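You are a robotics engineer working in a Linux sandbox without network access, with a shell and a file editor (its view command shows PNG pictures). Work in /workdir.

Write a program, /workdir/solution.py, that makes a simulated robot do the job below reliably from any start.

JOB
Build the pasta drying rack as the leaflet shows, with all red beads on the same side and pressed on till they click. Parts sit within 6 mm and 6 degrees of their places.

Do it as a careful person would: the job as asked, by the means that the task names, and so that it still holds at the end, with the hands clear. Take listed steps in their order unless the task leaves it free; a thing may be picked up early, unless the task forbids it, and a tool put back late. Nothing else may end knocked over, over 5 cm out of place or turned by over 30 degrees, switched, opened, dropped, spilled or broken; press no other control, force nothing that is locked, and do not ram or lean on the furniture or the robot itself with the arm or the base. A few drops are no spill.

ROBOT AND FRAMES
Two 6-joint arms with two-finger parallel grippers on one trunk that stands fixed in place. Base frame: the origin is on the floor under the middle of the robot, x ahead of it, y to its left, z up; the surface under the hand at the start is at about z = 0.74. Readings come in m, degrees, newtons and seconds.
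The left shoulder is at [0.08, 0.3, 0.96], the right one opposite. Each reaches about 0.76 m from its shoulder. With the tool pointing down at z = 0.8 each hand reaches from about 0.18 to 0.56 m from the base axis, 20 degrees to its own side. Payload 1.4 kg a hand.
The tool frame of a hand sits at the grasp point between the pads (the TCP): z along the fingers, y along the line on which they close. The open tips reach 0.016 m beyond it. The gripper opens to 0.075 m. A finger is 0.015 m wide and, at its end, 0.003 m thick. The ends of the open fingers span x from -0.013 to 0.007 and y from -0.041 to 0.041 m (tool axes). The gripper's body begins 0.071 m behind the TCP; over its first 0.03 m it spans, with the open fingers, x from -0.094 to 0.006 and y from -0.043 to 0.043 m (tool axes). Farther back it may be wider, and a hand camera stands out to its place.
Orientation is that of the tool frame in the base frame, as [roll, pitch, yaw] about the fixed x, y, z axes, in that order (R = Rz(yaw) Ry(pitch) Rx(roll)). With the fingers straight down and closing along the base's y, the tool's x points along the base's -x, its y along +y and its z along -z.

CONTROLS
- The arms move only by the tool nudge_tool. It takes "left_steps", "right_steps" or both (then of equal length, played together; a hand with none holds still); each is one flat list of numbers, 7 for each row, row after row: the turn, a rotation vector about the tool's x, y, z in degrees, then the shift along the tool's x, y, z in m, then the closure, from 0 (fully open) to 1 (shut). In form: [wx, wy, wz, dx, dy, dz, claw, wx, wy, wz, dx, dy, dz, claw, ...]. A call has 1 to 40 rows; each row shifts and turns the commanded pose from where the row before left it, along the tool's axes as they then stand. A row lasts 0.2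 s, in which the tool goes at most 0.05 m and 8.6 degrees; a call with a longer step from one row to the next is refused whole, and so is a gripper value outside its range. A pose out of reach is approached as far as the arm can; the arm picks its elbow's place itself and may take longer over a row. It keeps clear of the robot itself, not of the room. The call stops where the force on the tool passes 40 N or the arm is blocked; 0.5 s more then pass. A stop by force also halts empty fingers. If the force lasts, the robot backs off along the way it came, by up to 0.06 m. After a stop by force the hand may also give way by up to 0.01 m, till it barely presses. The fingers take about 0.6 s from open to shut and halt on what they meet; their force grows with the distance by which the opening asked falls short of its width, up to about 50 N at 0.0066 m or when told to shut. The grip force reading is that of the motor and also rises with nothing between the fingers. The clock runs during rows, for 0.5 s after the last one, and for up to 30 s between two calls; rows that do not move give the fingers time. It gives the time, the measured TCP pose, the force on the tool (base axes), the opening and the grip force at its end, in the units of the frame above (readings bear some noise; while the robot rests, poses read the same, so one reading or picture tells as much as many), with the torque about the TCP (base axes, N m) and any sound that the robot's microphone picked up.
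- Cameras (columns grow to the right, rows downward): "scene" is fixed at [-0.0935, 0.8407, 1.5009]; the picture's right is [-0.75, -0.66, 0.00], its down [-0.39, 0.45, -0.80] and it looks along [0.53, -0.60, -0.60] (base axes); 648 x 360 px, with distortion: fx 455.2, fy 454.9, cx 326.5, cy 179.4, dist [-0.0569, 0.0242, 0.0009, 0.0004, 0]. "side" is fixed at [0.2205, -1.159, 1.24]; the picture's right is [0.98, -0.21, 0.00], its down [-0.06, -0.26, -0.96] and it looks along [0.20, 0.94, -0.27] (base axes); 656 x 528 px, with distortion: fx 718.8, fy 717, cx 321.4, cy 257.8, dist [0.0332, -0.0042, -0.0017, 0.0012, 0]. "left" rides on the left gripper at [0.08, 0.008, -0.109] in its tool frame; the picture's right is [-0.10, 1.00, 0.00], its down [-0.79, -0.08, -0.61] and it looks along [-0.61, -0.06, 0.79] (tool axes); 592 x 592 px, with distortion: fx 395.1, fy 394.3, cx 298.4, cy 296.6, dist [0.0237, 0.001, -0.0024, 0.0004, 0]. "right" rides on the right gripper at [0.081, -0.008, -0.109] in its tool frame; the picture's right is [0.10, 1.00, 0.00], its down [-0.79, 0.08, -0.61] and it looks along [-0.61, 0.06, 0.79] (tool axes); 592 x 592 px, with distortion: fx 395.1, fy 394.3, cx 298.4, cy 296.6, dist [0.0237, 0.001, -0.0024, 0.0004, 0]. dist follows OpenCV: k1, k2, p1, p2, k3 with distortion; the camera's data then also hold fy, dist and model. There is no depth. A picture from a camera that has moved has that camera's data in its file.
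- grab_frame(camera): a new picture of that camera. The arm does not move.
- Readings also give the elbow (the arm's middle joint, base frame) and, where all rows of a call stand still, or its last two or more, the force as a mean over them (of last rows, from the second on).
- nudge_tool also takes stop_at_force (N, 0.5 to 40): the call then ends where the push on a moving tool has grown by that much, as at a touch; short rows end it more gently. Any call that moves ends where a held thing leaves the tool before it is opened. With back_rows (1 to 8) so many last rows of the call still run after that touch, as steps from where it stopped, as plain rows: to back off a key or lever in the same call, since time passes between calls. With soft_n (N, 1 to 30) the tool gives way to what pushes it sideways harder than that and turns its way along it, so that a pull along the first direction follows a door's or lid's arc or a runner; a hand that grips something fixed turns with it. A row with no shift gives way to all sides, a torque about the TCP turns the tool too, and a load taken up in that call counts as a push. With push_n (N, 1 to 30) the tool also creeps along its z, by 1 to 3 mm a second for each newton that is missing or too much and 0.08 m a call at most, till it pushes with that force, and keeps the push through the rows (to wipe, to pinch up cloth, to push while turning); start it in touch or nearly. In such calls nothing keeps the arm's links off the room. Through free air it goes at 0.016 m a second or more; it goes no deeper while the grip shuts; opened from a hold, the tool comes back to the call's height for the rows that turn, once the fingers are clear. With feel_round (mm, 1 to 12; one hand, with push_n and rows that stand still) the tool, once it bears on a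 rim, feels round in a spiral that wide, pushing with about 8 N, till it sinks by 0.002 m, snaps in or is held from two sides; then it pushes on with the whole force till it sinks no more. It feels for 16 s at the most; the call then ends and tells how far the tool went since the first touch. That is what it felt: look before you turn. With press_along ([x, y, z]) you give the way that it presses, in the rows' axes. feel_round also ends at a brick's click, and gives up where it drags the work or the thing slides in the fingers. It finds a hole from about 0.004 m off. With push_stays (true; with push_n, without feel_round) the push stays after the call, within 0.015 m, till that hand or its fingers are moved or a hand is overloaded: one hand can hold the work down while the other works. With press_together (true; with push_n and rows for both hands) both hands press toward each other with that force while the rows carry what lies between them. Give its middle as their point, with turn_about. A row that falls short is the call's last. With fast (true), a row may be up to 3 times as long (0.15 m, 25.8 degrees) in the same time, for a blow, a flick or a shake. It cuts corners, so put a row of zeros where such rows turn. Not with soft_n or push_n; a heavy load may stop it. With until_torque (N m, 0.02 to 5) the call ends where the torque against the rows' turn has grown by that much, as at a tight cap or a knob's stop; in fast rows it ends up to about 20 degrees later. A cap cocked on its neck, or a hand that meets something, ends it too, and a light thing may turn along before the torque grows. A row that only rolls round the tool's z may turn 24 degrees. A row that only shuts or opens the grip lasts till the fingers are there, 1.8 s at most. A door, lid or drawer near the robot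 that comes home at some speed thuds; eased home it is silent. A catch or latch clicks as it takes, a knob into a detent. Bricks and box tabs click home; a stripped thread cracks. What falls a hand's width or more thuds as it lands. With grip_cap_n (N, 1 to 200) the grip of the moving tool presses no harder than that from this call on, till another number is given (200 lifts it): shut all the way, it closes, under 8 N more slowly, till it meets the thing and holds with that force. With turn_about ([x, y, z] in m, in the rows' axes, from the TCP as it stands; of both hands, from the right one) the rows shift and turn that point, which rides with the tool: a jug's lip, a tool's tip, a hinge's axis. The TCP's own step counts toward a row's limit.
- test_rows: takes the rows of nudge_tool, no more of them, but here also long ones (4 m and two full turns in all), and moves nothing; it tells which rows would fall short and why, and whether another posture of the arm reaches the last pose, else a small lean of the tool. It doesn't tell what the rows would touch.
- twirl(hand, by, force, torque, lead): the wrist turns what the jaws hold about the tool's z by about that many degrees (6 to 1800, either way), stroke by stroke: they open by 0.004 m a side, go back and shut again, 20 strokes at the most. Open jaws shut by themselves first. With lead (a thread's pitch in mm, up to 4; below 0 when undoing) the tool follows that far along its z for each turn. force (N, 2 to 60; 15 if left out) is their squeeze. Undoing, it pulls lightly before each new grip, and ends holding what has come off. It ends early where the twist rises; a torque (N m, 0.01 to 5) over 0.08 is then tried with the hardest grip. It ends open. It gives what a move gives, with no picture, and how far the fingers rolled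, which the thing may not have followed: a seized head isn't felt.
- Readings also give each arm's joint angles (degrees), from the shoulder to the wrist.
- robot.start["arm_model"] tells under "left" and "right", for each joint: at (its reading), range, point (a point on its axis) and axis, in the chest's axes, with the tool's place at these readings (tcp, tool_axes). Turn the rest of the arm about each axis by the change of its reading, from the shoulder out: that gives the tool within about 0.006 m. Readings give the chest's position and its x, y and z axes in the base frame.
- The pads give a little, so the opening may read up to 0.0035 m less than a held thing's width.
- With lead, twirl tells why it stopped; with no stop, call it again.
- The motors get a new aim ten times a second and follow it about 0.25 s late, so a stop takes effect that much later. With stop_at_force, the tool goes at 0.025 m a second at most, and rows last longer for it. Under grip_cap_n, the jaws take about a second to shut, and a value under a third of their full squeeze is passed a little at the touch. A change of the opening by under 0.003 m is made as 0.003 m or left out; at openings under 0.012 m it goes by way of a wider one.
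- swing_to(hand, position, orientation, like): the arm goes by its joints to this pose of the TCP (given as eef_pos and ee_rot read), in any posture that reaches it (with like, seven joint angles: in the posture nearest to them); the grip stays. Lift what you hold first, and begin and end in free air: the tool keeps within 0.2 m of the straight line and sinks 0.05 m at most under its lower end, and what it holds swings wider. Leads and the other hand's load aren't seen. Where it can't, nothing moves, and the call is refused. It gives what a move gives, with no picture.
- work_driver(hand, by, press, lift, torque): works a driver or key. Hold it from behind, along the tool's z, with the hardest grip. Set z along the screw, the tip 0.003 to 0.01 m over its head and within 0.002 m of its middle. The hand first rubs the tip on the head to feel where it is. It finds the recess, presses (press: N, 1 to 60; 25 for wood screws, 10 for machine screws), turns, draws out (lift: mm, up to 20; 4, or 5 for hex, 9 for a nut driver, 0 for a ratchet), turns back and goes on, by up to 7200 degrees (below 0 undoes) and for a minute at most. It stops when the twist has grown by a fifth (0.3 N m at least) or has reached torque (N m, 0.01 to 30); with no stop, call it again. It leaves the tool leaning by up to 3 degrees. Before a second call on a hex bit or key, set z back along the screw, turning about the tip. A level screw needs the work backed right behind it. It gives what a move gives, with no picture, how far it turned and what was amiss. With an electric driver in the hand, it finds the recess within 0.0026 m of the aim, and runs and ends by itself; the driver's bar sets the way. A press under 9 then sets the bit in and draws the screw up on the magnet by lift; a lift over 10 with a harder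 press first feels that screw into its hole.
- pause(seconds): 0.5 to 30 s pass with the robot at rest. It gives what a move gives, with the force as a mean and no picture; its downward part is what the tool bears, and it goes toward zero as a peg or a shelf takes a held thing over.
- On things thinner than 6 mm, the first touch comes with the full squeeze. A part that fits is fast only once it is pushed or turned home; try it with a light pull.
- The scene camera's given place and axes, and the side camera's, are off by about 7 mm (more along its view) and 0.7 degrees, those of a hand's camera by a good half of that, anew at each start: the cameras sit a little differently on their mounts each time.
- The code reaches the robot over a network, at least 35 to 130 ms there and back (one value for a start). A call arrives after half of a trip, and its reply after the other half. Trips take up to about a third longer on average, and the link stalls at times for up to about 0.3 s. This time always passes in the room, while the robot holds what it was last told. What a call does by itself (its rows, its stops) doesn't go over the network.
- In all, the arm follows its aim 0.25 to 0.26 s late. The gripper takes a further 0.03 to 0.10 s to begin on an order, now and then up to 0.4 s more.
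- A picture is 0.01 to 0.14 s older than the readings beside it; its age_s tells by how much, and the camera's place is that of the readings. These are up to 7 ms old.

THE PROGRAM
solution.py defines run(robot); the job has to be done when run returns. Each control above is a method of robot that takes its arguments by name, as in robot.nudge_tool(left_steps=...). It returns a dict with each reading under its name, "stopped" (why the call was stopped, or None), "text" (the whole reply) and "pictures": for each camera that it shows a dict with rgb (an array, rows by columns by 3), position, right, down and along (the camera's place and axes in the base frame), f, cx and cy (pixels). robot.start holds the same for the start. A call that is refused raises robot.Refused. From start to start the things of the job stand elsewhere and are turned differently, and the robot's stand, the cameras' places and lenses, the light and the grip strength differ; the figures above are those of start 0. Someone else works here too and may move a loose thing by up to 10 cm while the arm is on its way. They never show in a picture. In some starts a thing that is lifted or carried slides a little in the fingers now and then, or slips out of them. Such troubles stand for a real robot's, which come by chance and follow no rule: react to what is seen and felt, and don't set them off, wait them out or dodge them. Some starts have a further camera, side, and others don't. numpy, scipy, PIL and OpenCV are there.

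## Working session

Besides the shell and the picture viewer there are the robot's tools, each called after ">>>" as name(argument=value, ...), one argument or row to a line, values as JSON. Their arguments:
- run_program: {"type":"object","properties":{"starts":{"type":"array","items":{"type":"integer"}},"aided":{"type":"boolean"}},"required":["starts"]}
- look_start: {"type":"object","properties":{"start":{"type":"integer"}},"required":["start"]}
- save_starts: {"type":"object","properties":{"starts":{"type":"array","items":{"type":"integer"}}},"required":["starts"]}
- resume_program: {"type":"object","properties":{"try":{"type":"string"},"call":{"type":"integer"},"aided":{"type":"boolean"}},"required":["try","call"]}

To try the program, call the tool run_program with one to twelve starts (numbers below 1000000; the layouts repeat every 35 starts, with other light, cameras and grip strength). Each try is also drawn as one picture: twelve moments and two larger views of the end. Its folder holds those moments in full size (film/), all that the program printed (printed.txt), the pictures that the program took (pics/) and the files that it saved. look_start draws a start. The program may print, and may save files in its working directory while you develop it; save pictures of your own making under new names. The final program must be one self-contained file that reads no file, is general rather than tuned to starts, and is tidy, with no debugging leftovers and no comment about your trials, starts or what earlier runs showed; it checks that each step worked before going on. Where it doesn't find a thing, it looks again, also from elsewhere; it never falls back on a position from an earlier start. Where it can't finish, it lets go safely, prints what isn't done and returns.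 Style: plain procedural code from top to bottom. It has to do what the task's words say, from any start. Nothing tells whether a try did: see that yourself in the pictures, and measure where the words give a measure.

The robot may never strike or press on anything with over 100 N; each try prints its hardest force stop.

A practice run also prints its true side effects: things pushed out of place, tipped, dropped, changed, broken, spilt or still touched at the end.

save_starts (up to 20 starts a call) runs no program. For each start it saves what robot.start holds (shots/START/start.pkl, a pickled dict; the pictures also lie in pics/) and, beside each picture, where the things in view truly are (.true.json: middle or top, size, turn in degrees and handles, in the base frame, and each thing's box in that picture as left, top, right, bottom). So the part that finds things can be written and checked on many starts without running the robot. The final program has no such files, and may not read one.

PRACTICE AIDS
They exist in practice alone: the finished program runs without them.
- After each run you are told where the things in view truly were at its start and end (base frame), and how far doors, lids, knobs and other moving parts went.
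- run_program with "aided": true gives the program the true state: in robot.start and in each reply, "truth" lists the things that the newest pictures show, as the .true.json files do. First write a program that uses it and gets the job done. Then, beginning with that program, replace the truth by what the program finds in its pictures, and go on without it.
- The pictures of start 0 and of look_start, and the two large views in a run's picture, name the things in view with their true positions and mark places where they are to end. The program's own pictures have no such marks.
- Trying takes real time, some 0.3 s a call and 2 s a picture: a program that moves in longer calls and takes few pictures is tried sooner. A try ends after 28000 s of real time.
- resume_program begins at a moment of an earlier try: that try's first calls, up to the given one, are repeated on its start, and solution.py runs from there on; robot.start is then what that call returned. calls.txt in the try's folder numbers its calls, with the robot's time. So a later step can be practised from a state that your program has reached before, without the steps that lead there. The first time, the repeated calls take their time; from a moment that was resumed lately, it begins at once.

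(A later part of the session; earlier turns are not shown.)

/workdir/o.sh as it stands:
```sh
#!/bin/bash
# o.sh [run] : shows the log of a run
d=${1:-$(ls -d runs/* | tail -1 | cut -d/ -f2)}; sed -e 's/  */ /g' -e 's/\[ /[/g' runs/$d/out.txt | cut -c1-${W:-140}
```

View /workdir/tmp/m.png

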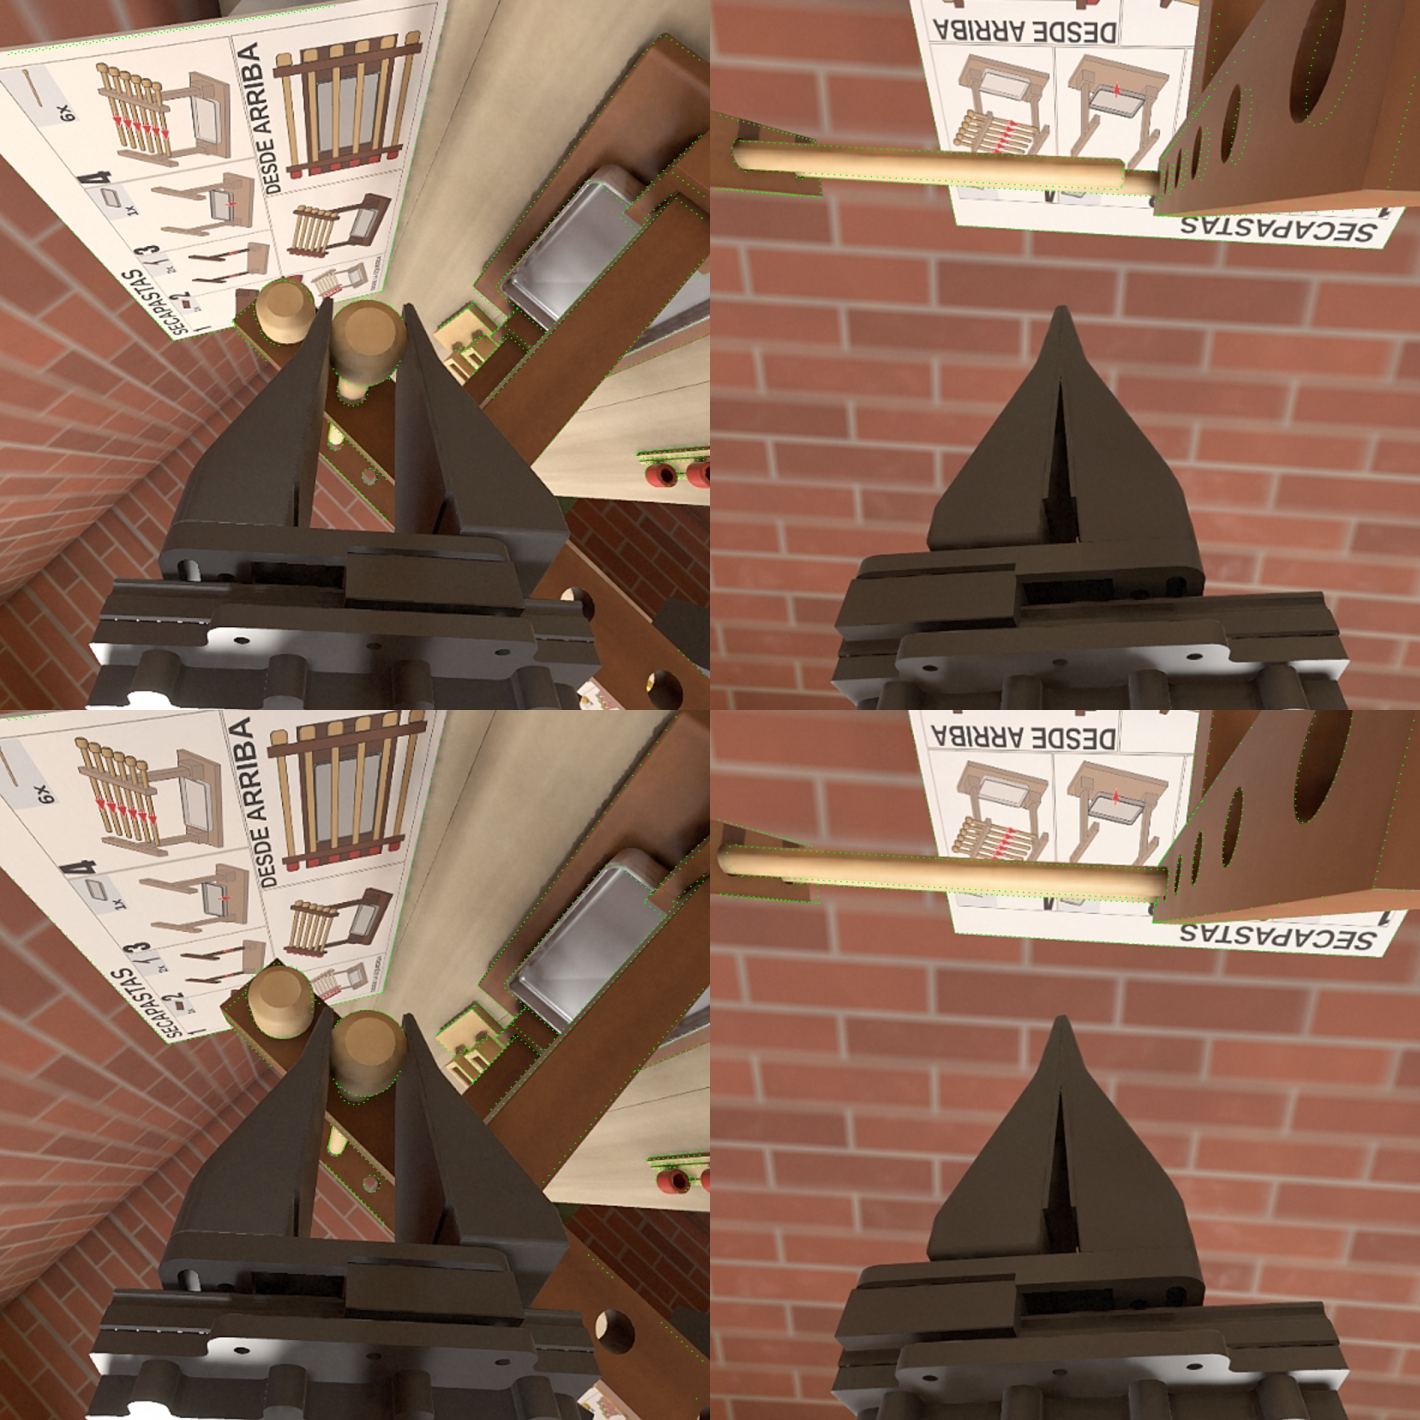

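```bash
cd /workdir && ./o.sh 033_start26 | grep -E "tray|tilt" | grep -v look | head; ./o.sh 033_start26 | grep -v -E "look|CK|choose|pushed" | sed -n '/STEP 11/,$p' | cut -c1-100 | sed 's/ aim.*//' | paste - - ; ./o.sh 033_start3 | grep -E "home|STEP|seen|at 2" | sed 's/ aim.*//' | sed -n '/STEP 5/,$p' | cut -c1-44 | paste - - -;  ./o.sh 033_start44 | sed -n '/^192 at/,/^211/p' | cut -c1-120
```

```text
6 guess tray 0.75 [0.46 0.51 0.74]
132 STEP 4 place_tray
132 tilt 0
141 tilt 0
166 tray [-3.6 0.5 -0.4 -0.1 0.1 0.4]
166 TROUBLE the tray is off the middle
166 tilt 0
177 tilt 0
198 tray [-2. -0.7 -0.7 -0. 0.1 0.2]
593 STEP 11 fit_bead 0	602 width 0.0219
618 width 0.0215	625 surprise 2.1
628 surprise 0.1	632 seen [7.7 -0.1 -0.5 0.3 -0.1 -0.2]
640 >> heard: snap	640 press True {'left': np.float64(13.5), 'right': np.float64(13.5)} [-11.4 2.1 -0.3] [8.1 4.4 0.4]
647 bead [-1.5 -0. -0.4 0. -0. -0. ] [-6. 0.2 -0.6 -0.5 -0. -0. ]	647 STEP 12 fit_bead 1
654 width 0.0219	665 width 0.0215
672 surprise 2.2	675 surprise 0.2
679 seen [9.3 0.3 0.7 0.3 -0.3 -0.2]	689 >> heard: snap
689 press True {'left': np.float64(16.5), 'right': np.float64(16.5)} [-12.6 1.3 -0.3] [7.3 3.9 0.2]	696 bead [-1.2 0.1 -0.2 0. -0. -0. ] [-6.9 -0.4 -0.5 -0.1 -0. 0.1]
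696 STEP 13 fit_bead 2	707 width 0.0217
727 width 0.0215	734 surprise 2.1
737 surprise 0.2	741 seen [7.3 -0. 0.1 0.2 -0.1 0.3]
758 >> heard: snap	758 press True {'left': np.float64(19.5), 'right': np.float64(27.0)} [-14.2 0.7 -0.1] [9.9 4.4 1.8]
765 bead [-1.2 0.3 -0.1 -0. -0.2 0. ] [-2.2 0.1 -0.9 1.2 -0.1 -0.1]	765 STEP 14 fit_bead 3
776 width 0.0217	788 width 0.0215
795 surprise 0.7	799 seen [7.9 0.3 -0.2 0.1 -0.1 -0.2]
813 >> heard: snap	813 press True {'left': np.float64(21.0), 'right': np.float64(22.5)} [-13.1 1.9 0.7] [7.6 3.3 1.8]
820 bead [-1.3 0.3 -0.2 -0. -0.2 0. ] [-5.1 -0.3 -0.7 1.5 -0. 0.1]	820 STEP 15 fit_bead 4
830 width 0.0217	842 width 0.0215
849 surprise 1.4	852 surprise 0.3
856 seen [5. -0.1 -0.5 0.1 0.4 0.2]	859 seen [8.8 -0.3 -0.8 0.1 0.3 0.1]
868 >> heard: snap	868 press True {'left': np.float64(15.0), 'right': np.float64(15.0)} [-8.2 2.2 0.4] [4.2 2.3 0.8]
875 bead [-1.4 0.4 0. -0. -0. -0.1] [-2.6 -0.4 -0.9 0.2 -0.1 0. ]	875 STEP 16 fit_bead 5
887 width 0.0215	900 width 0.0213
907 surprise 0.7	911 seen [7.9 0.5 0.2 -0. -0.2 0.1]
919 >> heard: snap	919 press True {'left': np.float64(13.5), 'right': np.float64(13.5)} [-7.5 2.3 -0.2] [3.7 2.2 1.3]
926 bead [-1. 0. -0. -0. -0.1 -0.2] [-3.6 0.1 -0.9 -0.3 -0.1 -0.1]	926 STEP 17 park left
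928 STEP 18 park right	
159 STEP 5 fit_rod 0	191 seen [-1. -1.2 -0.4 0.3 0.1 -0.3]	204 seen [12.9 -0.2 -0.2 0.2 0.3 -0.1]
221 seen [7.5 -0.8 0.1 0.1 -0. -0.1]	224 at 242 [-6.3 -0.4 -0.9 -0. 0.1 -0.1]	228 home [-1.8 0.3 -0.8 0.2 -0.1 -0.1] 0.5
228 STEP 6 fit_rod 1	255 seen [3.8 0.6 -0.3 -0.2 0.2 -0.2]	258 seen [8.9 -0.9 1. -0.7 0.2 0.1]
274 seen [10.9 -0. 2.1 -0. -0.4 0.1]	277 at 241 [-5.4 0.1 -1. 0.2 0.1 0.1]	281 home [0.8 -0. -0.3 -0.3 0. 0. ] 0.7
281 STEP 7 fit_rod 2	311 seen [8. 0.5 -0. 0.1 0.1 -0.1]	329 seen [7.2 0. 1. -0.2 -0.1 -0.2]
332 at 241 [-5.5 -0.1 -0. -0.2 -0.1 -0.2]	337 home [-4.5 0.2 -0.5 -0.1 -0. -0. ] 0.4	344 home [-1.5 0.1 -0.3 -0.2 0. -0. ] 0.2
344 STEP 8 fit_rod 3	372 seen [7.3 0.5 0.9 0.1 -0.2 0.1]	391 seen [8.2 0.3 1.7 -0.1 -0.4 -0. ]
394 at 242 [-6.2 -0.3 -0.6 -0.4 0.2 -0.1]	398 home [-5. 0.3 -0.7 -0.1 -0.1 -0. ] 0.3	403 home [-0.2 0.2 -0.5 0.1 -0. -0.1] 0.3
403 STEP 9 fit_rod 4	431 seen [10. 0.1 0.2 -0.2 -0.1 0.1]	447 seen [8.4 0.9 0.5 -0.3 -0.3 0.2]
450 at 240 [-2.8 0.1 -0.2 0.1 -0.1 -0. ]	454 home [-4. 0.1 -1.2 0.1 -0.2 -0. ] 0.3	459 home [-0.5 0.1 -0.4 -0.2 -0. -0. ] 0.3
459 STEP 10 fit_rod 5	484 seen [8.2 -0.4 0. -0. 0.1 0. ]	503 seen [7.7 -1. 1.2 -0.5 -0.1 -0.2]
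506 at 242 [-5.6 0. 0.7 -0.3 -0.3 0.1]	510 home [-4.2 0. -0.3 0.1 0. -0. ] 0.3	516 home [-0.9 0. -0.3 0.1 0. -0. ] 0.3
516 STEP 11 fit_bead 0		
192 at 100 [-0.8 -0.2 -0.6 -0.3 -0.1 -0.2]
195 look right foot:0.60/563 d0.9/0.1 upright0:0.78/350 d0.1/0.2 rod4:0.90/168 d17.2/6.8
196 look left foot:0.56/619 d7.3/0.2 upright0:0.60/546 d0.0/0.0 rod4:0.89/76 d2.5/0.6
196 choose 1.62 38
199 look right foot:0.67/636 d0.7/0.2 upright0:0.66/357 d0.1/0.5 rod4:0.88/38 d0.5/0.2
201 look right foot:0.67/611 d0.4/0.0 upright0:0.66/349 d0.1/0.1 rod4:0.88/46 d0.2/0.1
204 look right foot:0.69/559 d0.5/0.0 upright0:0.68/325 d0.0/0.1 rod4:0.85/55 d0.2/0.1
206 width 0.0214
209 look right rod4:0.66/45 d0.0/0.0 foot:0.19/257 d0.0/0.0 upright1:0.19/52 d0.0/0.0
210 look left rod4:0.21/82 d0.0/0.0 foot:0.13/475 d0.0/0.0 upright1:0.11/177 d0.0/0.0
210 TROUBLE the rod 4 is not seen where it should be
210 CK trouble t=500 cpu=101
210 choose 0.2 12
210 spin -40 228
212 look right rod4:0.79/38 d1.4/2.6 foot:0.71/337 d17.1/8.7 upright0:0.73/184 d0.1/0.2
213 look left rod4:0.26/14 d0.4/0.1 foot:0.92/407 d2.7/0.1 upright0:0.93/338 d0.3/0.8
217 look right rod4:0.79/37 d0.4/0.9 foot:0.65/392 d0.0/0.0 upright0:0.65/194 d0.0/0.0
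218 look left rod4:0.67/13 d1.4/5.2 foot:0.93/409 d0.3/0.0 upright0:0.95/341 d0.0/0.1
218 surprise 26.3
220 look right rod4:0.69/37 d1.1/0.5 foot:0.62/319 d0.4/0.2 upright0:0.76/118 d0.0/0.1
221 look left rod4:0.07/9 d0.0/0.1 foot:0.92/409 d0.3/0.0 upright0:0.95/341 d0.0/0.0
221 surprise 2.4
223 look right rod4:0.79/37 d0.1/0.1 foot:0.69/326 d0.0/0.1 upright0:0.73/126 d0.0/0.0
224 look left rod4:0.21/9 d0.0/0.0 foot:0.92/408 d0.2/0.0 upright0:0.95/339 d0.0/0.0
224 surprise 0.2
226 pushed [7.1 -0.2 0.2 0.1 -0.1 0.2]
227 look right rod4:0.74/37 d0.0/0.1 foot:0.62/329 d0.4/0.0 upright0:0.71/125 d0.0/0.1
228 look left rod4:0.38/8 d0.4/3.5 foot:0.93/408 d0.5/0.0 upright0:0.95/340 d0.0/0.5
228 seen [4.2 -14.2 -6.3 0.2 1. -2.9] aim [2.3 0. 4. -0.4 -0.2 0.4]
230 look right rod4:0.74/37 d0.5/0.1 foot:0.69/370 d0.3/0.1 upright0:0.69/158 d0.0/0.1
231 look left rod4:0.60/10 d0.1/1.8 foot:0.90/407 d0.2/0.1 upright0:0.94/340 d0.1/0.3
231 surprise 7.8
233 look right rod4:0.79/37 d0.2/0.1 foot:0.64/363 d0.1/0.0 upright0:0.67/160 d0.0/0.0
234 look left rod4:0.69/11 d0.0/0.1 foot:0.92/409 d0.1/0.0 upright0:0.95/341 d0.0/0.1
234 surprise 0.2
236 pushed [6.8 0.7 0.3 0. -0.1 0.2]
237 look right rod4:0.76/37 d0.1/0.1 foot:0.67/372 d0.2/0.0 upright0:0.67/163 d0.0/0.2
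238 look left rod4:0.69/11 d0.1/0.2 foot:0.94/401 d0.5/0.0 upright0:0.96/336 d0.0/0.6
238 seen [3.6 0.5 -0.2 0. -0.1 0.1] aim [2.7 -0. 3.4 -0.4 -0.2 0.4]
240 look right rod4:0.79/37 d0.2/0.1 foot:0.64/368 d0.4/0.1 upright0:0.63/163 d0.1/0.2
241 look left rod4:0.71/12 d0.1/0.1 foot:0.92/401 d0.4/0.1 upright0:0.94/338 d0.0/0.5
241 seen [3.8 -0.8 -3.5 0.2 0.4 -0.5]
243 look right rod4:0.74/37 d0.0/0.1 foot:0.62/369 d0.2/0.1 upright0:0.62/159 d0.0/0.1
244 look left rod4:0.69/11 d0.1/0.4 foot:0.85/408 d0.9/0.0 upright0:0.94/341 d0.0/0.3
244 surprise 1.5
246 look right rod4:0.81/37 d0.1/0.0 foot:0.62/365 d0.2/0.0 upright0:0.71/162 d0.1/0.1
247 look left rod4:0.67/10 d0.0/0.0 foot:0.86/407 d0.5/0.0 upright0:0.95/340 d0.0/0.2
247 surprise 0.5
249 pushed [6.5 -0.7 -0. 0.1 0.2 -0.2]
250 look right rod4:0.83/37 d0.2/0.1 foot:0.59/365 d0.4/0.1 upright0:0.59/160 d0.0/0.2
251 look left rod4:0.71/12 d0.1/0.5 foot:0.92/400 d1.0/0.0 upright0:0.94/337 d0.0/0.4
251 seen [3.4 -1.6 -1.7 0.1 0.7 -0.6] aim [2.4 0. 3.6 -0.3 -0.2 0.3]
253 look right rod4:0.76/37 d0.0/0.0 foot:0.67/372 d0.1/0.1 upright0:0.67/166 d0.0/0.0
254 look left rod4:0.71/12 d0.0/0.3 foot:0.93/399 d0.3/0.0 upright0:0.96/337 d0.1/0.2
254 surprise 1.1
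256 look right rod4:0.81/37 d0.0/0.0 foot:0.64/367 d0.1/0.1 upright0:0.64/161 d0.0/0.0
257 look left rod4:0.65/12 d0.0/0.1 foot:0.92/396 d0.2/0.0 upright0:0.94/336 d0.0/0.1
257 surprise 0.7
259 pushed [4.5 0. -3.1 0.1 0.3 -0.1]
260 look right rod4:0.79/37 d0.1/0.0 foot:0.63/370 d0.3/0.1 upright0:0.62/167 d0.0/0.2
261 look left rod4:0.74/14 d0.1/0.1 foot:0.91/394 d0.4/0.0 upright0:0.93/335 d0.0/0.1
261 seen [3.2 0.1 -3.1 -0. 0.6 -0.4] aim [2.4 -0.1 3. -0.3 -0.1 0.3]
263 look right rod4:0.69/37 d0.1/0.0 foot:0.69/376 d0.2/0.1 upright0:0.74/165 d0.1/0.5
264 look left rod4:0.62/11 d0.0/0.5 foot:0.93/396 d0.2/0.0 upright0:0.94/339 d0.1/1.2
264 surprise 1.3
266 look right rod4:0.79/37 d0.0/0.0 foot:0.63/365 d0.2/0.0 upright0:0.66/165 d0.0/0.0
267 look left rod4:0.56/11 d0.0/0.2 foot:0.94/395 d0.1/0.0 upright0:0.95/339 d0.0/0.1
267 surprise 0.8
269 pushed [8.3 0.5 -0.8 0.1 0.2 -0.2]
270 look right rod4:0.79/37 d0.1/0.0 foot:0.63/364 d0.3/0.2 upright0:0.58/165 d0.0/0.2
271 look left rod4:0.63/14 d0.1/0.2 foot:0.93/387 d0.6/0.1 upright0:0.93/332 d0.1/1.2
271 seen [3.4 -0.1 -1.5 0. 0.4 -0.5] aim [3. -0.8 3.5 -0.4 -0.1 0.2]
273 look right rod4:0.79/37 d0.0/0.0 foot:0.63/361 d0.2/0.0 upright0:0.64/158 d0.0/0.0
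274 look left rod4:0.61/13 d0.0/0.0 foot:0.93/386 d0.1/0.0 upright0:0.94/333 d0.0/0.1
274 surprise 0.3
276 pushed [4.3 -2.2 -0.9 -0. 0.2 -0.2]
277 look right rod4:0.76/37 d0.0/0.0 foot:0.64/361 d0.2/0.0 upright0:0.67/157 d0.0/0.1
278 look left rod4:0.53/14 d0.0/0.2 foot:0.90/383 d0.1/0.0 upright0:0.92/331 d0.0/0.1
278 seen [3.2 -2.5 -1.6 -0.1 0.6 -0.4] aim [2.2 -0.9 3.8 -0.3 -0.1 0.2]
278 TROUBLE the rod 4 does not go in
278 CK trouble t=611 cpu=120
279 choose 0.17 12
279 spin -40 228
282 look right rod4:0.81/37 d0.0/0.1 foot:0.72/353 d0.8/0.0 upright0:0.74/161 d0.0/0.4
283 look left rod4:0.79/68 d0.1/0.5 foot:0.70/292 d0.8/0.1 upright0:0.70/292 d0.1/0.5
287 look right rod4:0.74/37 d0.1/0.0 foot:0.69/376 d0.1/0.0 upright0:0.70/169 d0.1/0.1
288 look left rod4:0.82/66 d0.0/0.1 foot:0.75/297 d0.3/0.0 upright0:0.75/297 d0.1/0.1
288 surprise 0.5
290 pushed [6.3 -0.4 -0.2 0.3 0.1 -0.2]
291 look right rod4:0.76/37 d0.1/0.0 foot:0.61/369 d0.2/0.1 upright0:0.61/163 d0.0/0.2
292 look left rod4:0.76/71 d0.1/0.1 foot:0.84/297 d1.1/0.0 upright0:0.84/297 d0.1/0.8
292 seen [1.2 -0.9 -0.5 0.3 0.3 -0.4] aim [2.6 -0.3 3.8 -0.4 -0.2 0.3]
294 look right rod4:0.76/37 d0.1/0.0 foot:0.67/368 d0.5/0.1 upright0:0.66/163 d0.0/0.2
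295 look left rod4:0.70/71 d0.1/0.6 foot:0.86/299 d0.5/0.0 upright0:0.86/299 d0.1/0.1
295 seen [1.1 -2.7 -0.9 -0.2 0.6 -0.6]
297 look right rod4:0.67/37 d0.1/0.0 foot:0.66/375 d0.5/0.1 upright0:0.63/164 d0.1/0.2
298 look left rod4:0.78/68 d0.1/0.3 foot:0.73/300 d0.3/0.0 upright0:0.73/300 d0.1/0.3
298 surprise 0.7
300 pushed [2.6 -0.3 -2.4 -0.1 0.5 -0.3]
301 look right rod4:0.81/37 d0.0/0.1 foot:0.67/372 d0.4/0.1 upright0:0.68/168 d0.0/0.1
302 look left rod4:0.74/69 d0.1/0.2 foot:0.82/303 d0.7/0.0 upright0:0.82/303 d0.1/0.3
302 seen [0.7 -0.3 -2. -0.1 0.6 -0.4] aim [2.3 -0.4 3.1 -0.3 -0.1 0.2]
304 look right rod4:0.79/37 d0.0/0.0 foot:0.69/368 d0.3/0.1 upright0:0.65/162 d0.1/0.1
305 look left rod4:0.75/66 d0.0/0.2 foot:0.74/305 d0.4/0.0 upright0:0.74/305 d0.0/0.3
305 surprise 0.4
307 pushed [2.9 -0.8 -1.2 0. 0.4 -0.3]
308 look right rod4:0.86/37 d0.1/0.1 foot:0.67/371 d0.2/0.2 upright0:0.62/167 d0.0/0.1
309 look left rod4:0.80/71 d0.1/0.2 foot:0.81/305 d0.7/0.0 upright0:0.81/305 d0.1/0.3
309 seen [0.5 -0.7 -0.4 -0.1 0.6 -0.5] aim [2.2 -0.2 2.9 -0.3 -0. 0.2]
311 look right rod4:0.71/37 d0.0/0.0 foot:0.72/376 d0.2/0.1 upright0:0.77/172 d0.1/0.4
312 look left rod4:0.81/68 d0.0/0.2 foot:0.83/311 d0.2/0.0 upright0:0.83/311 d0.0/0.8
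312 surprise 0.1
314 pushed [4.1 -1.6 -3.6 0.1 0.5 -0.5]
315 look right rod4:0.81/37 d0.0/0.1 foot:0.67/362 d0.3/0.1 upright0:0.70/163 d0.0/0.2
316 look left rod4:0.82/71 d0.1/0.6 foot:0.89/307 d0.7/0.0 upright0:0.89/307 d0.1/0.5
316 seen [0.8 -1.1 -1.1 -0. 0.3 -0.6] aim [2.3 -0.4 2.5 -0.4 0. 0.2]
318 look right rod4:0.79/37 d0.0/0.1 foot:0.74/362 d0.3/0.1 upright0:0.76/166 d0.1/0.4
319 look left rod4:0.78/67 d0.0/0.1 foot:0.83/313 d0.1/0.0 upright0:0.83/313 d0.0/0.7
319 surprise 0.2
321 pushed [4. 0.6 -0.9 0.1 0.2 -0.2]
322 look right rod4:0.76/37 d0.1/0.1 foot:0.65/363 d0.2/0.1 upright0:0.63/164 d0.0/0.3
323 look left rod4:0.83/72 d0.0/0.2 foot:0.85/312 d0.6/0.0 upright0:0.85/312 d0.1/0.5
323 seen [0.9 0.9 -0.1 -0.1 0.3 -0.4] aim [2.4 -0.6 3. -0.5 -0.1 0.2]
325 look right rod4:0.79/37 d0.0/0.0 foot:0.71/357 d0.4/0.1 upright0:0.77/161 d0.1/0.1
326 look left rod4:0.85/67 d0.1/0.3 foot:0.71/316 d0.5/0.0 upright0:0.71/316 d0.1/0.4
326 surprise 0.6
328 pushed [5.6 -0.3 -1.7 0.2 0.2 0. ]
329 look right rod4:0.79/37 d0.1/0.1 foot:0.68/355 d0.4/0.2 upright0:0.68/160 d0.0/0.1
330 look left rod4:0.81/69 d0.1/0.2 foot:0.77/313 d0.7/0.0 upright0:0.77/313 d0.1/0.4
330 seen [2.9 -0.7 -1.6 0.1 0.2 -0.2] aim [2.6 -0.6 3.3 -0.4 -0.1 0.3]
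330 TROUBLE the rod 4 does not go in
330 CK trouble t=694 cpu=130
331 choose 0.21 12
331 spin -40 228
336 look right rod4:0.81/37 d0.1/0.1 foot:0.67/326 d1.0/0.0 upright0:0.72/157 d0.1/0.2
337 look left rod4:0.62/56 d0.1/0.6 foot:0.77/463 d1.3/0.3 upright0:0.93/280 d0.1/0.8
341 look right rod4:0.83/37 d0.1/0.0 foot:0.68/340 d0.1/0.1 upright0:0.77/159 d0.1/0.1
342 look left rod4:0.69/57 d0.0/0.1 foot:0.74/451 d0.2/0.0 upright0:0.95/274 d0.0/0.2
342 surprise 0.7
344 pushed [8.7 1. -0. 0.1 -0. 0.1]
345 look right rod4:0.83/37 d0.1/0.1 foot:0.70/350 d0.4/0.2 upright0:0.76/155 d0.1/0.1
346 look left rod4:0.58/57 d0.1/0.0 foot:0.74/445 d0.4/0.1 upright0:0.95/271 d0.0/0.2
346 seen [7.9 0.4 -1.1 0.1 0.2 -0.1] aim [1.9 -0.3 3.5 -0.4 -0.2 0.3]
348 look right rod4:0.81/37 d0.1/0.1 foot:0.65/368 d0.3/0.1 upright0:0.69/160 d0.1/0.1
349 look left rod4:0.60/68 d0.2/0.6 foot:0.76/437 d0.5/0.0 upright0:0.94/267 d0.1/0.5
349 at 30 [-5. 0.2 -3.8 0.1 0.6 -0.2]
352 look right rod4:0.86/37 d0.1/0.0 foot:0.76/247 d1.0/0.3 upright1:0.52/28 d0.3/0.3
353 look left rod4:0.82/88 d0.1/0.5 foot:0.86/426 d0.3/0.0 upright1:0.83/296 d0.4/0.4
353 at 188 [-1.6 -1.5 0.1 0.2 -0.5 -0.3]
357 look right rod4:0.83/37 d0.1/0.0 foot:0.72/247 d0.3/0.1 upright1:0.65/32 d0.1/0.1
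358 look left rod4:0.75/87 d0.0/0.1 foot:0.85/421 d0.2/0.0 upright1:0.83/292 d0.1/0.2
358 surprise 1.1
360 look right rod4:0.86/37 d0.0/0.0 foot:0.73/246 d0.1/0.0 upright1:0.74/33 d0.1/0.1
361 look left rod4:0.80/87 d0.0/0.1 foot:0.87/420 d0.1/0.0 upright1:0.84/292 d0.1/0.1
361 surprise 0.4
363 pushed [8.8 0.4 -0.2 0.2 0.1 0. ]
364 look right rod4:0.76/37 d0.0/0.0 foot:0.75/243 d0.2/0.0 upright1:0.74/34 d0.1/0.2
365 look left rod4:0.84/86 d0.0/0.1 foot:0.85/417 d0.2/0.0 upright1:0.82/291 d0.1/0.2
365 seen [8.7 -0. 0.4 0.1 -0. -0. ] aim [2.9 0.3 2.3 -0.2 -0.3 0.3]
367 look right rod4:0.86/37 d0.3/0.0 foot:0.81/237 d0.3/0.0 upright1:0.86/37 d0.1/0.1
368 look left rod4:0.84/103 d0.1/0.3 foot:0.87/401 d0.1/0.0 upright1:0.85/277 d0.0/0.2
368 at 239 [-3.5 -0.5 0.4 -0. -0.3 -0.2]
370 choose 3.05 28
372 look left foot:0.81/391 d0.8/0.3 upright1:0.85/87 d0.1/0.1 rod4:0.85/87 d0.9/0.1 upright0:0.76/269 d0.1/0.3
372 home [-3.6 -0. -0.5 -0. -0. 0. ] 0.3
374 look right foot:0.74/408 d0.5/0.2 upright1:0.78/121 d0.1/0.1 rod4:0.67/28 d0.4/0.0 upright0:0.60/143 d0.1/0.2
377 look left foot:0.80/378 d0.3/0.0 upright1:0.82/75 d0.1/0.1 rod4:0.82/75 d2.8/0.0 upright0:0.76/265 d0.0/0.6
377 home [-0. 0. -0.4 -0. 0. -0. ] 0.3
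377 CK step 5 t=798 cpu=144
377 STEP 6 fit_rod 1
377 choose 3.53 1634
380 look right cradle:0.81/798 d0.1/0.0 rod5:0.91/179 d0.0/0.0
382 look right cradle:0.81/686 d0.2/0.0 rod5:0.88/189 d0.0/0.0
386 look right cradle:0.70/597 d0.2/0.0 rod5:0.79/198 d0.1/0.0
387 width 0.0107
389 look right rod5:0.88/107 d0.6/0.3
389 choose 2.12 13
389 spin -40 100
395 look right rod5:0.87/106 d0.5/0.2 foot:0.61/167 d0.2/0.3 upright0:0.61/23 d0.1/0.2
396 look left rod5:0.85/66 d0.2/0.1 foot:0.79/472 d0.4/0.1 upright0:0.74/372 d0.2/0.3
400 look right rod5:0.90/107 d0.0/0.1 foot:0.71/188 d1.1/0.1 upright0:0.85/35 d0.2/0.3
< truncated lines 232-344 >
... d0.1/0.1 foot:0.89/488 d0.3/0.0 upright0:0.93/375 d0.1/0.1
542 surprise 0.7
544 pushed [8.4 -0.5 -0.2 0.1 -0.1 -0. ]
545 look right rod3:0.90/73 d0.8/0.7 foot:0.57/255 d0.8/0.1 upright0:0.52/100 d0.0/0.0
546 look left rod3:0.81/69 d0.5/0.7 foot:0.90/489 d0.5/0.1 upright0:0.92/374 d0.1/0.1
546 seen [8.7 -0.6 -0.4 -0. 0. -0.2] aim [1.6 -2.2 2.2 -0.5 -0.3 0. ]
548 look right rod3:0.90/67 d0.3/0.6 foot:0.63/279 d0.6/0.0 upright0:0.60/111 d0.0/0.1
549 look left rod3:0.77/79 d0.3/0.5 foot:0.91/479 d0.5/0.0 upright0:0.92/365 d0.1/0.5
549 at 30 [-3.2 0. -0.1 0.1 -0.2 -0.3]
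552 look right rod3:0.75/52 d0.5/0.1 foot:0.68/526 d0.4/0.0 upright1:0.73/110 d0.0/0.2
553 look left rod3:0.65/120 d0.1/0.2 foot:0.80/1008 d0.7/0.0 upright1:0.80/592 d0.4/1.1
553 at 188 [-2.8 0.2 -0.6 0.2 0.1 -0.2]
557 look right rod3:0.80/55 d0.2/0.2 foot:0.64/510 d0.8/0.0 upright1:0.74/132 d0.0/0.1
558 look left rod3:0.64/132 d0.2/0.2 foot:0.52/1015 d0.8/0.1 upright1:0.52/586 d0.0/0.0
558 surprise 0.2
560 pushed [-0.7 -1.3 -2.2 0.6 0.8 -0.2]
561 look right rod3:0.77/55 d0.4/1.8 foot:0.74/517 d1.3/0.0 upright1:0.72/147 d0.0/0.1
562 look left rod3:0.73/130 d0.4/0.1 foot:0.73/1018 d1.5/0.0 upright1:0.72/589 d0.0/0.2
562 seen [-6.4 -2.1 -10.2 0.2 2.8 -0.4] aim [4.6 -0.7 1.4 -0.3 -0.2 0.2]
564 look right rod3:0.80/55 d0.2/0.2 foot:0.73/520 d0.5/0.0 upright1:0.71/149 d0.0/0.1
565 look left rod3:0.71/129 d0.1/0.1 foot:0.73/1022 d0.3/0.0 upright1:0.73/591 d0.0/0.1
565 surprise 0.7
567 pushed [-1.9 -1.3 -4.4 0.7 1.1 -0.2]
568 look right rod3:0.76/53 d0.2/0.2 foot:0.74/515 d0.6/0.1 upright1:0.70/146 d0.1/0.0
569 look left rod3:0.70/129 d0.3/0.3 foot:0.74/1021 d0.4/0.0 upright1:0.74/586 d0.1/0.3
569 seen [-3.2 -1.5 -5.2 0.8 1.3 -0.2] aim [5. -0.6 1.2 -0.3 -0.3 0.2]
571 look right rod3:0.77/56 d0.0/0.1 foot:0.78/523 d0.2/0.0 upright1:0.72/154 d0.1/0.0
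572 look left rod3:0.70/127 d0.1/0.1 foot:0.77/1010 d0.2/0.0 upright1:0.75/589 d0.0/0.1
572 surprise 0.0
574 pushed [-2.6 -1.2 -1.9 0.3 0.9 -0.3]
575 look right rod3:0.70/52 d0.4/1.2 foot:0.76/515 d0.5/0.0 upright1:0.76/148 d0.0/0.1
576 look left rod3:0.73/133 d0.1/0.3 foot:0.76/1011 d0.4/0.0 upright1:0.75/588 d0.1/0.1
576 seen [-3.9 -3.5 -8.8 0.2 2.5 -0.8] aim [5. -0.3 1.1 -0.3 -0.2 0.2]
578 look right rod3:0.76/46 d0.0/0.2 foot:0.80/518 d0.1/0.0 upright1:0.69/151 d0.0/0.1
579 look left rod3:0.69/127 d0.1/0.1 foot:0.77/1008 d0.1/0.0 upright1:0.78/584 d0.0/0.0
579 surprise 0.5
581 pushed [-1.7 -1.6 -5.1 0.4 0.8 -0.3]
582 look right rod3:0.77/52 d0.1/0.9 foot:0.80/520 d0.5/0.2 upright1:0.74/150 d0.1/0.2
583 look left rod3:0.69/126 d0.1/0.3 foot:0.77/1005 d0.5/0.0 upright1:0.76/580 d0.0/0.1
583 seen [-2.6 -2.2 0.3 0.4 -0.2 -0.5] aim [4.6 0.1 0.7 -0.3 -0.2 0.3]
585 look right rod3:0.72/56 d0.1/0.1 foot:0.78/519 d0.1/0.0 upright1:0.74/147 d0.0/0.1
586 look left rod3:0.65/129 d0.1/0.2 foot:0.79/1014 d0.0/0.1 upright1:0.79/587 d0.0/0.1
586 surprise 0.1
588 pushed [-3.7 -2.3 -4. 0.5 1.1 -0.6]
589 look right rod3:0.77/57 d0.2/0.1 foot:0.77/514 d0.7/0.0 upright1:0.74/145 d0.0/0.1
590 look left rod3:0.74/129 d0.2/0.1 foot:0.78/1012 d0.4/0.0 upright1:0.77/584 d0.0/0.1
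590 seen [-5.1 -2.6 -4.7 0.6 1.2 -0.6] aim [5. 1.4 1.4 -0.1 -0.4 0.3]
592 look right rod3:0.75/52 d0.1/0.1 foot:0.79/517 d0.2/0.1 upright1:0.73/147 d0.0/0.0
593 look left rod3:0.70/127 d0.0/0.1 foot:0.77/1002 d0.3/0.0 upright1:0.79/577 d0.0/0.1
593 surprise 1.1
595 look right rod3:0.73/55 d0.1/0.2 foot:0.78/512 d0.1/0.0 upright1:0.72/143 d0.0/0.1
596 look left rod3:0.67/129 d0.0/0.1 foot:0.77/1015 d0.2/0.0 upright1:0.76/588 d0.0/0.0
596 surprise 0.2
598 pushed [-3.8 -1.4 -4. 0.8 0.9 -0.3]
599 look right rod3:0.68/61 d0.3/0.6 foot:0.74/515 d0.9/0.0 upright1:0.67/142 d0.0/0.1
600 look left rod3:0.72/132 d0.2/0.5 foot:0.79/1002 d0.1/0.0 upright1:0.78/575 d0.1/0.2
600 seen [-4.8 -1.8 -3.4 0.8 0.8 -0.4] aim [5. 0.4 2.1 -0.4 -0.5 0.3]
600 TROUBLE the rod 3 does not go in
600 CK trouble t=1283 cpu=224
601 choose 0.3 14
601 spin -40 228
603 look right rod3:0.90/75 d0.4/0.1 foot:0.60/239 d1.8/0.2 upright0:0.52/94 d0.0/0.1
604 look left rod3:0.63/65 d0.1/0.0 foot:0.73/1018 d0.7/0.1 upright0:0.88/213 d0.1/0.6
608 look right rod3:0.85/77 d0.2/0.1 foot:0.60/262 d0.2/0.1 upright0:0.53/97 d0.1/0.1
609 look left rod3:0.49/58 d0.1/0.1 foot:0.73/1014 d0.1/0.0 upright0:0.90/214 d0.0/0.1
609 surprise 1.3
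611 look right rod3:0.89/76 d0.1/0.1 foot:0.67/267 d0.1/0.0 upright0:0.69/100 d0.0/0.0
612 look left rod3:0.65/63 d1.8/6.2 foot:0.76/1009 d0.1/0.0 upright0:0.91/210 d0.0/0.1
612 surprise 27.8
614 look right rod3:0.78/75 d2.0/6.1 foot:0.71/273 d0.1/0.0 upright0:0.63/95 d0.0/0.0
615 look left rod3:0.64/56 d0.2/0.1 foot:0.77/1007 d0.0/0.0 upright0:0.91/212 d0.0/0.0
615 surprise 27.3
617 pushed [9.3 0.7 0.6 -0.1 -0. 0.3]
618 look right rod3:0.89/69 d0.5/0.7 foot:0.63/277 d0.2/0.1 upright0:0.56/103 d0.1/0.1
619 look left rod3:0.52/59 d0.1/0.4 foot:0.82/1011 d0.4/0.1 upright0:0.92/211 d0.1/0.3
619 seen [9.9 0.3 1.6 -0.3 -0.3 0.1] aim [2.3 -0.7 2.4 -0.4 -0.1 0.2]
621 look right rod3:0.92/66 d0.2/0.6 foot:0.62/298 d0.2/0.1 upright0:0.66/116 d0.1/0.1
622 look left rod3:0.53/68 d0.0/0.3 foot:0.80/1004 d0.5/0.0 upright0:0.91/206 d0.0/0.1
622 at 30 [-1.4 -0.6 1.5 0.4 -0.6 -0.3]
624 look right rod3:0.77/57 d0.2/0.4 foot:0.76/584 d0.2/0.1 upright1:0.73/140 d0.1/0.1
625 look left rod3:0.57/124 d0.0/0.1 foot:0.81/1005 d0.2/0.0 upright1:0.82/577 d0.0/0.1
625 at 188 [-1.4 1.2 -2.8 0.2 0.6 0. ]
629 look right rod3:0.78/59 d0.1/0.1 foot:0.72/636 d0.1/0.1 upright1:0.78/171 d0.0/0.0
630 look left rod3:0.63/129 d0.1/0.1 foot:0.78/1007 d0.3/0.0 upright1:0.80/578 d0.0/0.0
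630 surprise 0.3
632 pushed [6.7 0.1 -0.3 0.6 0.2 -0.3]
633 look right rod3:0.80/59 d0.2/0.7 foot:0.75/650 d0.2/0.0 upright1:0.69/180 d0.1/0.3
634 look left rod3:0.69/124 d0.0/0.1 foot:0.57/997 d0.3/0.0 upright1:0.42/573 d0.0/0.0
634 seen [5.6 -0.1 2.5 0.8 -0.6 -0.1] aim [2.9 -1.8 2.4 -0.2 -0.3 0.1]
636 look right rod3:0.82/56 d0.1/0.0 foot:0.63/637 d0.7/0.1 upright1:0.71/173 d0.0/0.1
637 look left rod3:0.66/126 d0.1/0.5 foot:0.71/1005 d0.3/0.2 upright1:0.80/578 d0.1/0.1
637 surprise 1.2
639 look right rod3:0.88/61 d0.0/0.2 foot:0.70/625 d0.2/0.0 upright1:0.73/165 d0.0/0.2
640 look left rod3:0.63/128 d0.0/0.2 foot:0.78/1008 d0.4/0.1 upright1:0.80/579 d0.1/0.1
640 surprise 1.2
642 look right rod3:0.80/61 d0.1/0.1 foot:0.75/625 d0.3/0.1 upright1:0.73/170 d0.0/0.1
643 look left rod3:0.66/131 d0.1/0.1 foot:0.75/1006 d0.6/0.0 upright1:0.77/578 d0.1/0.2
643 surprise 0.4
645 pushed [6.3 1.3 -0.3 0.5 0.2 -0.2]
646 look right rod3:0.81/58 d0.1/0.6 foot:0.74/648 d0.2/0.0 upright1:0.71/179 d0.0/0.3
647 look left rod3:0.69/126 d0.0/0.1 foot:0.62/993 d0.2/0.0 upright1:0.54/573 d0.0/0.3
647 seen [4.8 1.1 2.5 0.8 -0.7 0.1] aim [3.5 -2.4 2.8 -0.3 -0.3 0. ]
649 look right rod3:0.81/62 d0.1/0.4 foot:0.70/638 d0.0/0.1 upright1:0.72/169 d0.0/0.0
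650 look left rod3:0.67/131 d0.0/0.1 foot:0.57/998 d0.5/0.0 upright1:0.50/576 d0.0/0.1
650 surprise 2.1
652 look right rod3:0.85/61 d0.1/0.1 foot:0.74/627 d0.3/0.2 upright1:0.75/168 d0.0/0.3
653 look left rod3:0.64/130 d0.0/0.1 foot:0.81/1004 d0.3/0.1 upright1:0.81/575 d0.0/0.2
653 surprise 1.0
655 look right rod3:0.85/63 d0.1/0.0 foot:0.64/634 d0.3/0.3 upright1:0.75/174 d0.0/0.1
656 look left rod3:0.66/129 d0.0/0.1 foot:0.73/989 d0.3/0.0 upright1:0.68/580 d0.0/0.4
656 surprise 0.7
658 pushed [6.8 0.6 -0.6 0.4 0.3 -0.1]
659 look right rod3:0.82/57 d0.1/0.7 foot:0.69/644 d2.3/0.1 upright1:0.75/173 d0.0/0.6
660 look left rod3:0.65/128 d0.0/0.0 foot:0.58/999 d0.5/0.1 upright1:0.55/569 d0.0/0.0
660 seen [1.9 0.5 2.2 1. -0.5 0. ] aim [3.9 -2.7 5. -0.5 -0.5 0.1]
662 look right rod3:0.79/57 d0.1/0.1 foot:0.68/633 d0.7/0.0 upright1:0.67/174 d0.1/0.2
663 look left rod3:0.79/128 d12.6/4.5 foot:0.73/1011 d0.8/0.1 upright1:0.77/578 d0.1/0.4
663 surprise 19.5
665 look right rod3:0.66/63 d7.0/3.1 foot:0.66/603 d0.7/0.1 upright1:0.75/158 d0.1/0.2
666 look left rod3:0.44/135 d0.1/0.0 foot:0.55/1001 d0.5/0.1 upright1:0.52/573 d0.0/0.2
666 surprise 17.7
668 look right rod3:0.65/70 d0.2/0.2 foot:0.58/606 d0.3/0.2 upright1:0.63/175 d0.0/0.2
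669 look left rod3:0.66/137 d1.2/0.3 foot:0.58/994 d0.8/0.1 upright1:0.62/560 d0.2/0.3
669 surprise 0.7
671 pushed [7. -2. -0.5 -0.2 0.1 0. ]
672 look right rod3:0.69/63 d0.4/0.5 foot:0.72/608 d0.4/0.3 upright1:0.76/187 d0.0/0.6
673 look left rod3:0.66/131 d0.1/0.5 foot:0.64/991 d0.7/0.1 upright1:0.68/562 d0.1/0.1
673 seen [5.4 -1.1 0.9 -1.3 0.3 -0.1] aim [4.3 -2.4 3.3 -0.4 -0.5 0.1]
675 look right rod3:0.67/58 d0.1/0.3 foot:0.76/636 d0.2/0.1 upright1:0.81/208 d0.1/0.4
676 look left rod3:0.73/128 d0.1/0.3 foot:0.65/982 d0.4/0.0 upright1:0.71/554 d0.1/0.1
676 at 233 [-7.6 -0.9 0. -0.5 0.5 -0.1]
678 choose 2.81 27
680 look left foot:0.85/371 d2.2/0.0 upright1:0.83/197 d0.1/0.2 rod3:0.73/72 d0.7/0.0 upright0:0.84/174 d0.1/0.6
680 home [-11.2 0.1 -0.2 0.1 0. 0. ] 0.5
682 look right foot:0.84/639 d1.3/0.1 upright1:0.77/169 d0.1/0.1 rod3:0.81/21 d0.6/0.2 upright0:0.91/369 d0.0/0.2
686 look left foot:0.80/707 d1.0/0.4 upright1:0.83/220 d0.0/0.1 rod3:0.84/130 d2.5/0.0 upright0:0.75/365 d0.1/0.2
686 home [1.6 -0.2 -0.3 0.1 0. 0. ] 0.5
686 CK step 7 t=1454 cpu=265
686 STEP 8 fit_rod 3
686 choose 3.6 939
688 look right cradle:0.74/836 d0.3/0.0 rod2:0.82/181 d0.0/0.0
690 look right cradle:0.70/769 d0.1/0.0 rod2:0.78/189 d0.0/0.0
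692 look right cradle:0.64/654 d0.1/0.0 rod2:0.70/193 d0.1/0.0
693 width 0.0107
695 look right rod2:0.89/108 d1.0/0.4
695 choose 0.44 13
695 spin -40 228
701 look right rod2:0.92/108 d0.2/0.1 foot:0.63/173 d1.1/0.0 upright0:0.73/44 d0.1/0.3
702 look left rod2:0.82/90 d0.2/0.2 foot:0.81/452 d0.2/0.0 upright0:0.76/270 d0.1/0.3
706 look right rod2:0.88/108 d0.1/0.1 foot:0.68/261 d0.2/0.1 upright0:0.76/78 d0.1/0.1
707 look left rod2:0.78/86 d0.1/0.1 foot:0.78/449 d0.2/0.1 upright0:0.75/268 d0.1/0.1
707 surprise 0.8
709 look right rod2:0.87/108 d0.1/0.1 foot:0.68/263 d0.2/0.1 upright0:0.82/80 d0.1/0.1
710 look left rod2:0.78/86 d0.1/0.1 foot:0.76/452 d0.1/0.0 upright0:0.73/269 d0.0/0.1
710 surprise 0.2
712 pushed [8.3 0.4 0.8 0.1 -0.1 -0.1]
713 look right rod2:0.88/108 d0.2/0.1 foot:0.70/286 d0.3/0.1 upright0:0.81/89 d0.1/0.2
714 look left rod2:0.80/88 d0.3/0.1 foot:0.77/449 d0.0/0.1 upright0:0.75/268 d0.1/0.1
714 seen [7.9 0.2 0.5 0.2 -0.1 -0.1] aim [2.5 -2.4 1.8 -0.3 -0.2 0. ]
716 look right rod2:0.91/108 d0.2/0.1 foot:0.74/330 d0.1/0.1 upright0:0.87/109 d0.1/0.1
717 look left rod2:0.77/99 d0.2/0.1 foot:0.76/442 d0.4/0.1 upright0:0.73/263 d0.1/0.1
717 at 30 [-1.8 0.6 -0.4 0.2 -0.1 -0. ]
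720 look right rod2:0.80/94 d0.4/0.3 foot:0.71/678 d13.8/0.0 upright1:0.88/206 d0.2/0.4
721 look left rod2:0.72/100 d0.2/0.0 foot:0.84/604 d3.1/0.1 upright1:0.94/309 d0.4/0.4
721 at 188 [-56.9 0.4 -14.3 1. 6.7 0. ]
721 TROUBLE the rod 2 is stuck
721 CK trouble t=1542 cpu=279
722 choose 0.62 13
722 spin -40 228
724 look right rod2:0.91/108 d0.4/0.2 foot:0.67/188 d0.9/0.6 upright0:0.72/53 d0.2/1.0
725 look left rod2:0.79/56 d0.5/0.1 foot:0.83/670 d0.2/0.1 upright0:0.74/312 d0.2/1.2
729 look right rod2:0.91/107 d0.2/0.1 foot:0.65/255 d0.3/0.1 upright0:0.69/75 d0.1/0.4
730 look left rod2:0.83/55 d0.3/0.1 foot:0.80/737 d0.1/0.0 upright0:0.68/314 d0.1/0.2
730 surprise 2.1
732 look right rod2:0.91/108 d0.2/0.1 foot:0.65/258 d0.1/0.1 upright0:0.67/77 d0.0/0.1
733 look left rod2:0.85/55 d0.2/0.2 foot:0.80/738 d0.1/0.1 upright0:0.70/316 d0.0/0.1
733 surprise 0.5
735 pushed [6.3 0.1 0.6 -0. 0. -0.1]
736 look right rod2:0.90/109 d0.3/0.2 foot:0.68/272 d0.3/0.4 upright0:0.80/84 d0.0/0.3
737 look left rod2:0.85/54 d0.4/0.2 foot:0.78/733 d0.3/0.2 upright0:0.68/319 d0.1/0.2
737 seen [6.3 0.3 0.5 0. 0.1 -0.3] aim [2.3 -1.6 1.3 -0.2 -0.2 0.1]
739 look right rod2:0.89/109 d0.3/0.1 foot:0.72/316 d0.4/0.5 upright0:0.84/102 d0.1/0.4
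740 look left rod2:0.84/64 d0.3/0.2 foot:0.81/644 d0.2/0.1 upright0:0.73/307 d0.1/0.4
740 at 30 [-4.4 0.7 -0.6 0.1 0.3 -0.7]
742 look right rod2:0.80/94 d0.3/0.2 foot:0.69/703 d3.9/0.1 upright1:0.86/225 d0.2/0.2
743 look left rod2:0.65/103 d0.1/0.1 foot:0.74/617 d0.4/0.2 upright1:0.82/317 d0.1/0.1
743 at 188 [-56.5 1.2 -15.8 1.9 7.4 0.4]
743 TROUBLE the rod 2 is stuck
743 CK trouble t=1584 cpu=290
744 choose 0.65 13
744 spin -40 228
746 look right rod2:0.90/110 d0.3/0.1 foot:0.72/192 d1.9/0.7 upright0:0.83/54 d0.1/0.8
747 look left rod2:0.77/55 d0.0/0.1 foot:0.82/700 d0.4/0.1 upright0:0.68/313 d0.2/0.5
751 look right rod2:0.88/112 d0.1/0.1 foot:0.68/263 d0.5/0.2 upright0:0.76/77 d0.1/0.4
752 look left rod2:0.83/55 d0.1/0.1 foot:0.83/697 d0.5/0.1 upright0:0.69/314 d0.0/0.1
752 surprise 2.6
754 look right rod2:0.88/112 d0.0/0.0 foot:0.70/260 d0.1/0.1 upright0:0.76/79 d0.0/0.1
755 look left rod2:0.84/57 d0.1/0.0 foot:0.83/697 d0.3/0.1 upright0:0.70/316 d0.0/0.1
755 surprise 0.4
757 pushed [8.5 0.3 0.7 -0. -0. 0. ]
758 look right rod2:0.88/112 d0.1/0.1 foot:0.72/282 d0.4/0.5 upright0:0.87/86 d0.1/0.4
759 look left rod2:0.81/59 d0.1/0.1 foot:0.75/687 d0.9/0.2 upright0:0.54/316 d0.1/0.1
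759 seen [6.7 0.5 0.7 0.1 0.1 -0.4] aim [2.3 -1. 1.7 -0.2 -0.2 0.2]
761 look right rod2:0.89/110 d0.1/0.1 foot:0.72/326 d0.6/0.3 upright0:0.86/106 d0.1/0.2
762 look left rod2:0.85/68 d0.2/0.0 foot:0.77/680 d0.3/0.2 upright0:0.57/312 d0.1/0.1
762 at 30 [-1.7 0.4 -0.6 0.1 0.1 -0.5]
764 look right rod2:0.83/99 d0.5/0.6 foot:0.71/698 d10.3/0.0 upright1:0.87/218 d0.1/0.1
765 look left rod2:0.70/110 d0.4/0.7 foot:0.70/550 d1.2/0.1 upright1:0.81/249 d0.2/0.1
765 at 188 [-56.7 1.9 -14.7 1.4 6.9 0.7]
765 TROUBLE the rod 2 is stuck
765 CK trouble t=1627 cpu=301
766 choose 0.79 13
766 spin -40 228
768 look right rod2:0.85/110 d1.1/0.6 foot:0.72/193 d2.1/0.5 upright0:0.85/55 d0.1/1.0
769 look left rod2:0.80/61 d0.7/0.6 foot:0.81/642 d0.7/0.0 upright0:0.69/314 d0.1/0.7
773 look right rod2:0.88/111 d0.1/0.0 foot:0.66/258 d0.3/0.1 upright0:0.72/76 d0.1/0.3
774 look left rod2:0.83/60 d0.2/0.1 foot:0.79/638 d0.2/0.0 upright0:0.64/313 d0.0/0.2
774 surprise 1.6
776 look right rod2:0.91/111 d0.1/0.0 foot:0.67/252 d0.1/0.1 upright0:0.72/74 d0.0/0.1
777 look left rod2:0.83/59 d0.1/0.1 foot:0.82/642 d0.1/0.0 upright0:0.70/317 d0.0/0.1
777 surprise 0.5
779 pushed [7.6 0.1 -0.6 0.1 -0.1 0.2]
780 look right rod2:0.86/111 d0.3/0.1 foot:0.72/277 d0.5/0.4 upright0:0.82/84 d0.0/0.2
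781 look left rod2:0.86/61 d0.2/0.1 foot:0.82/630 d1.2/0.1 upright0:0.70/312 d0.1/0.1
781 seen [7.6 0.4 -0.3 0.1 -0.1 0.1] aim [2.6 -1.9 1.1 -0.3 -0.2 0.2]
783 look right rod2:0.91/111 d0.1/0.1 foot:0.72/321 d0.2/0.3 upright0:0.89/103 d0.1/0.2
784 look left rod2:0.86/68 d0.1/0.1 foot:0.85/616 d0.9/0.0 upright0:0.74/308 d0.2/1.3
784 at 30 [-2.4 0.1 -0.8 0.5 -0. -0.4]
786 look right rod2:0.79/99 d0.4/0.3 foot:0.38/721 d1.5/0.4 upright1:0.62/220 d0.2/0.6
787 look left rod2:0.79/107 d0.8/0.4 foot:0.45/539 d0.9/0.0 upright1:0.90/237 d0.2/0.2
787 at 188 [-46.8 0.5 -15.6 1.9 7.2 0.5]
787 TROUBLE the rod 2 is stuck
787 CK trouble t=1670 cpu=313
787 FAILED the rod 2 is stuck ['attempt', 'fit_rod', 'thread_rod', 'advance']
787 CK end t=1670 cpu=313
```

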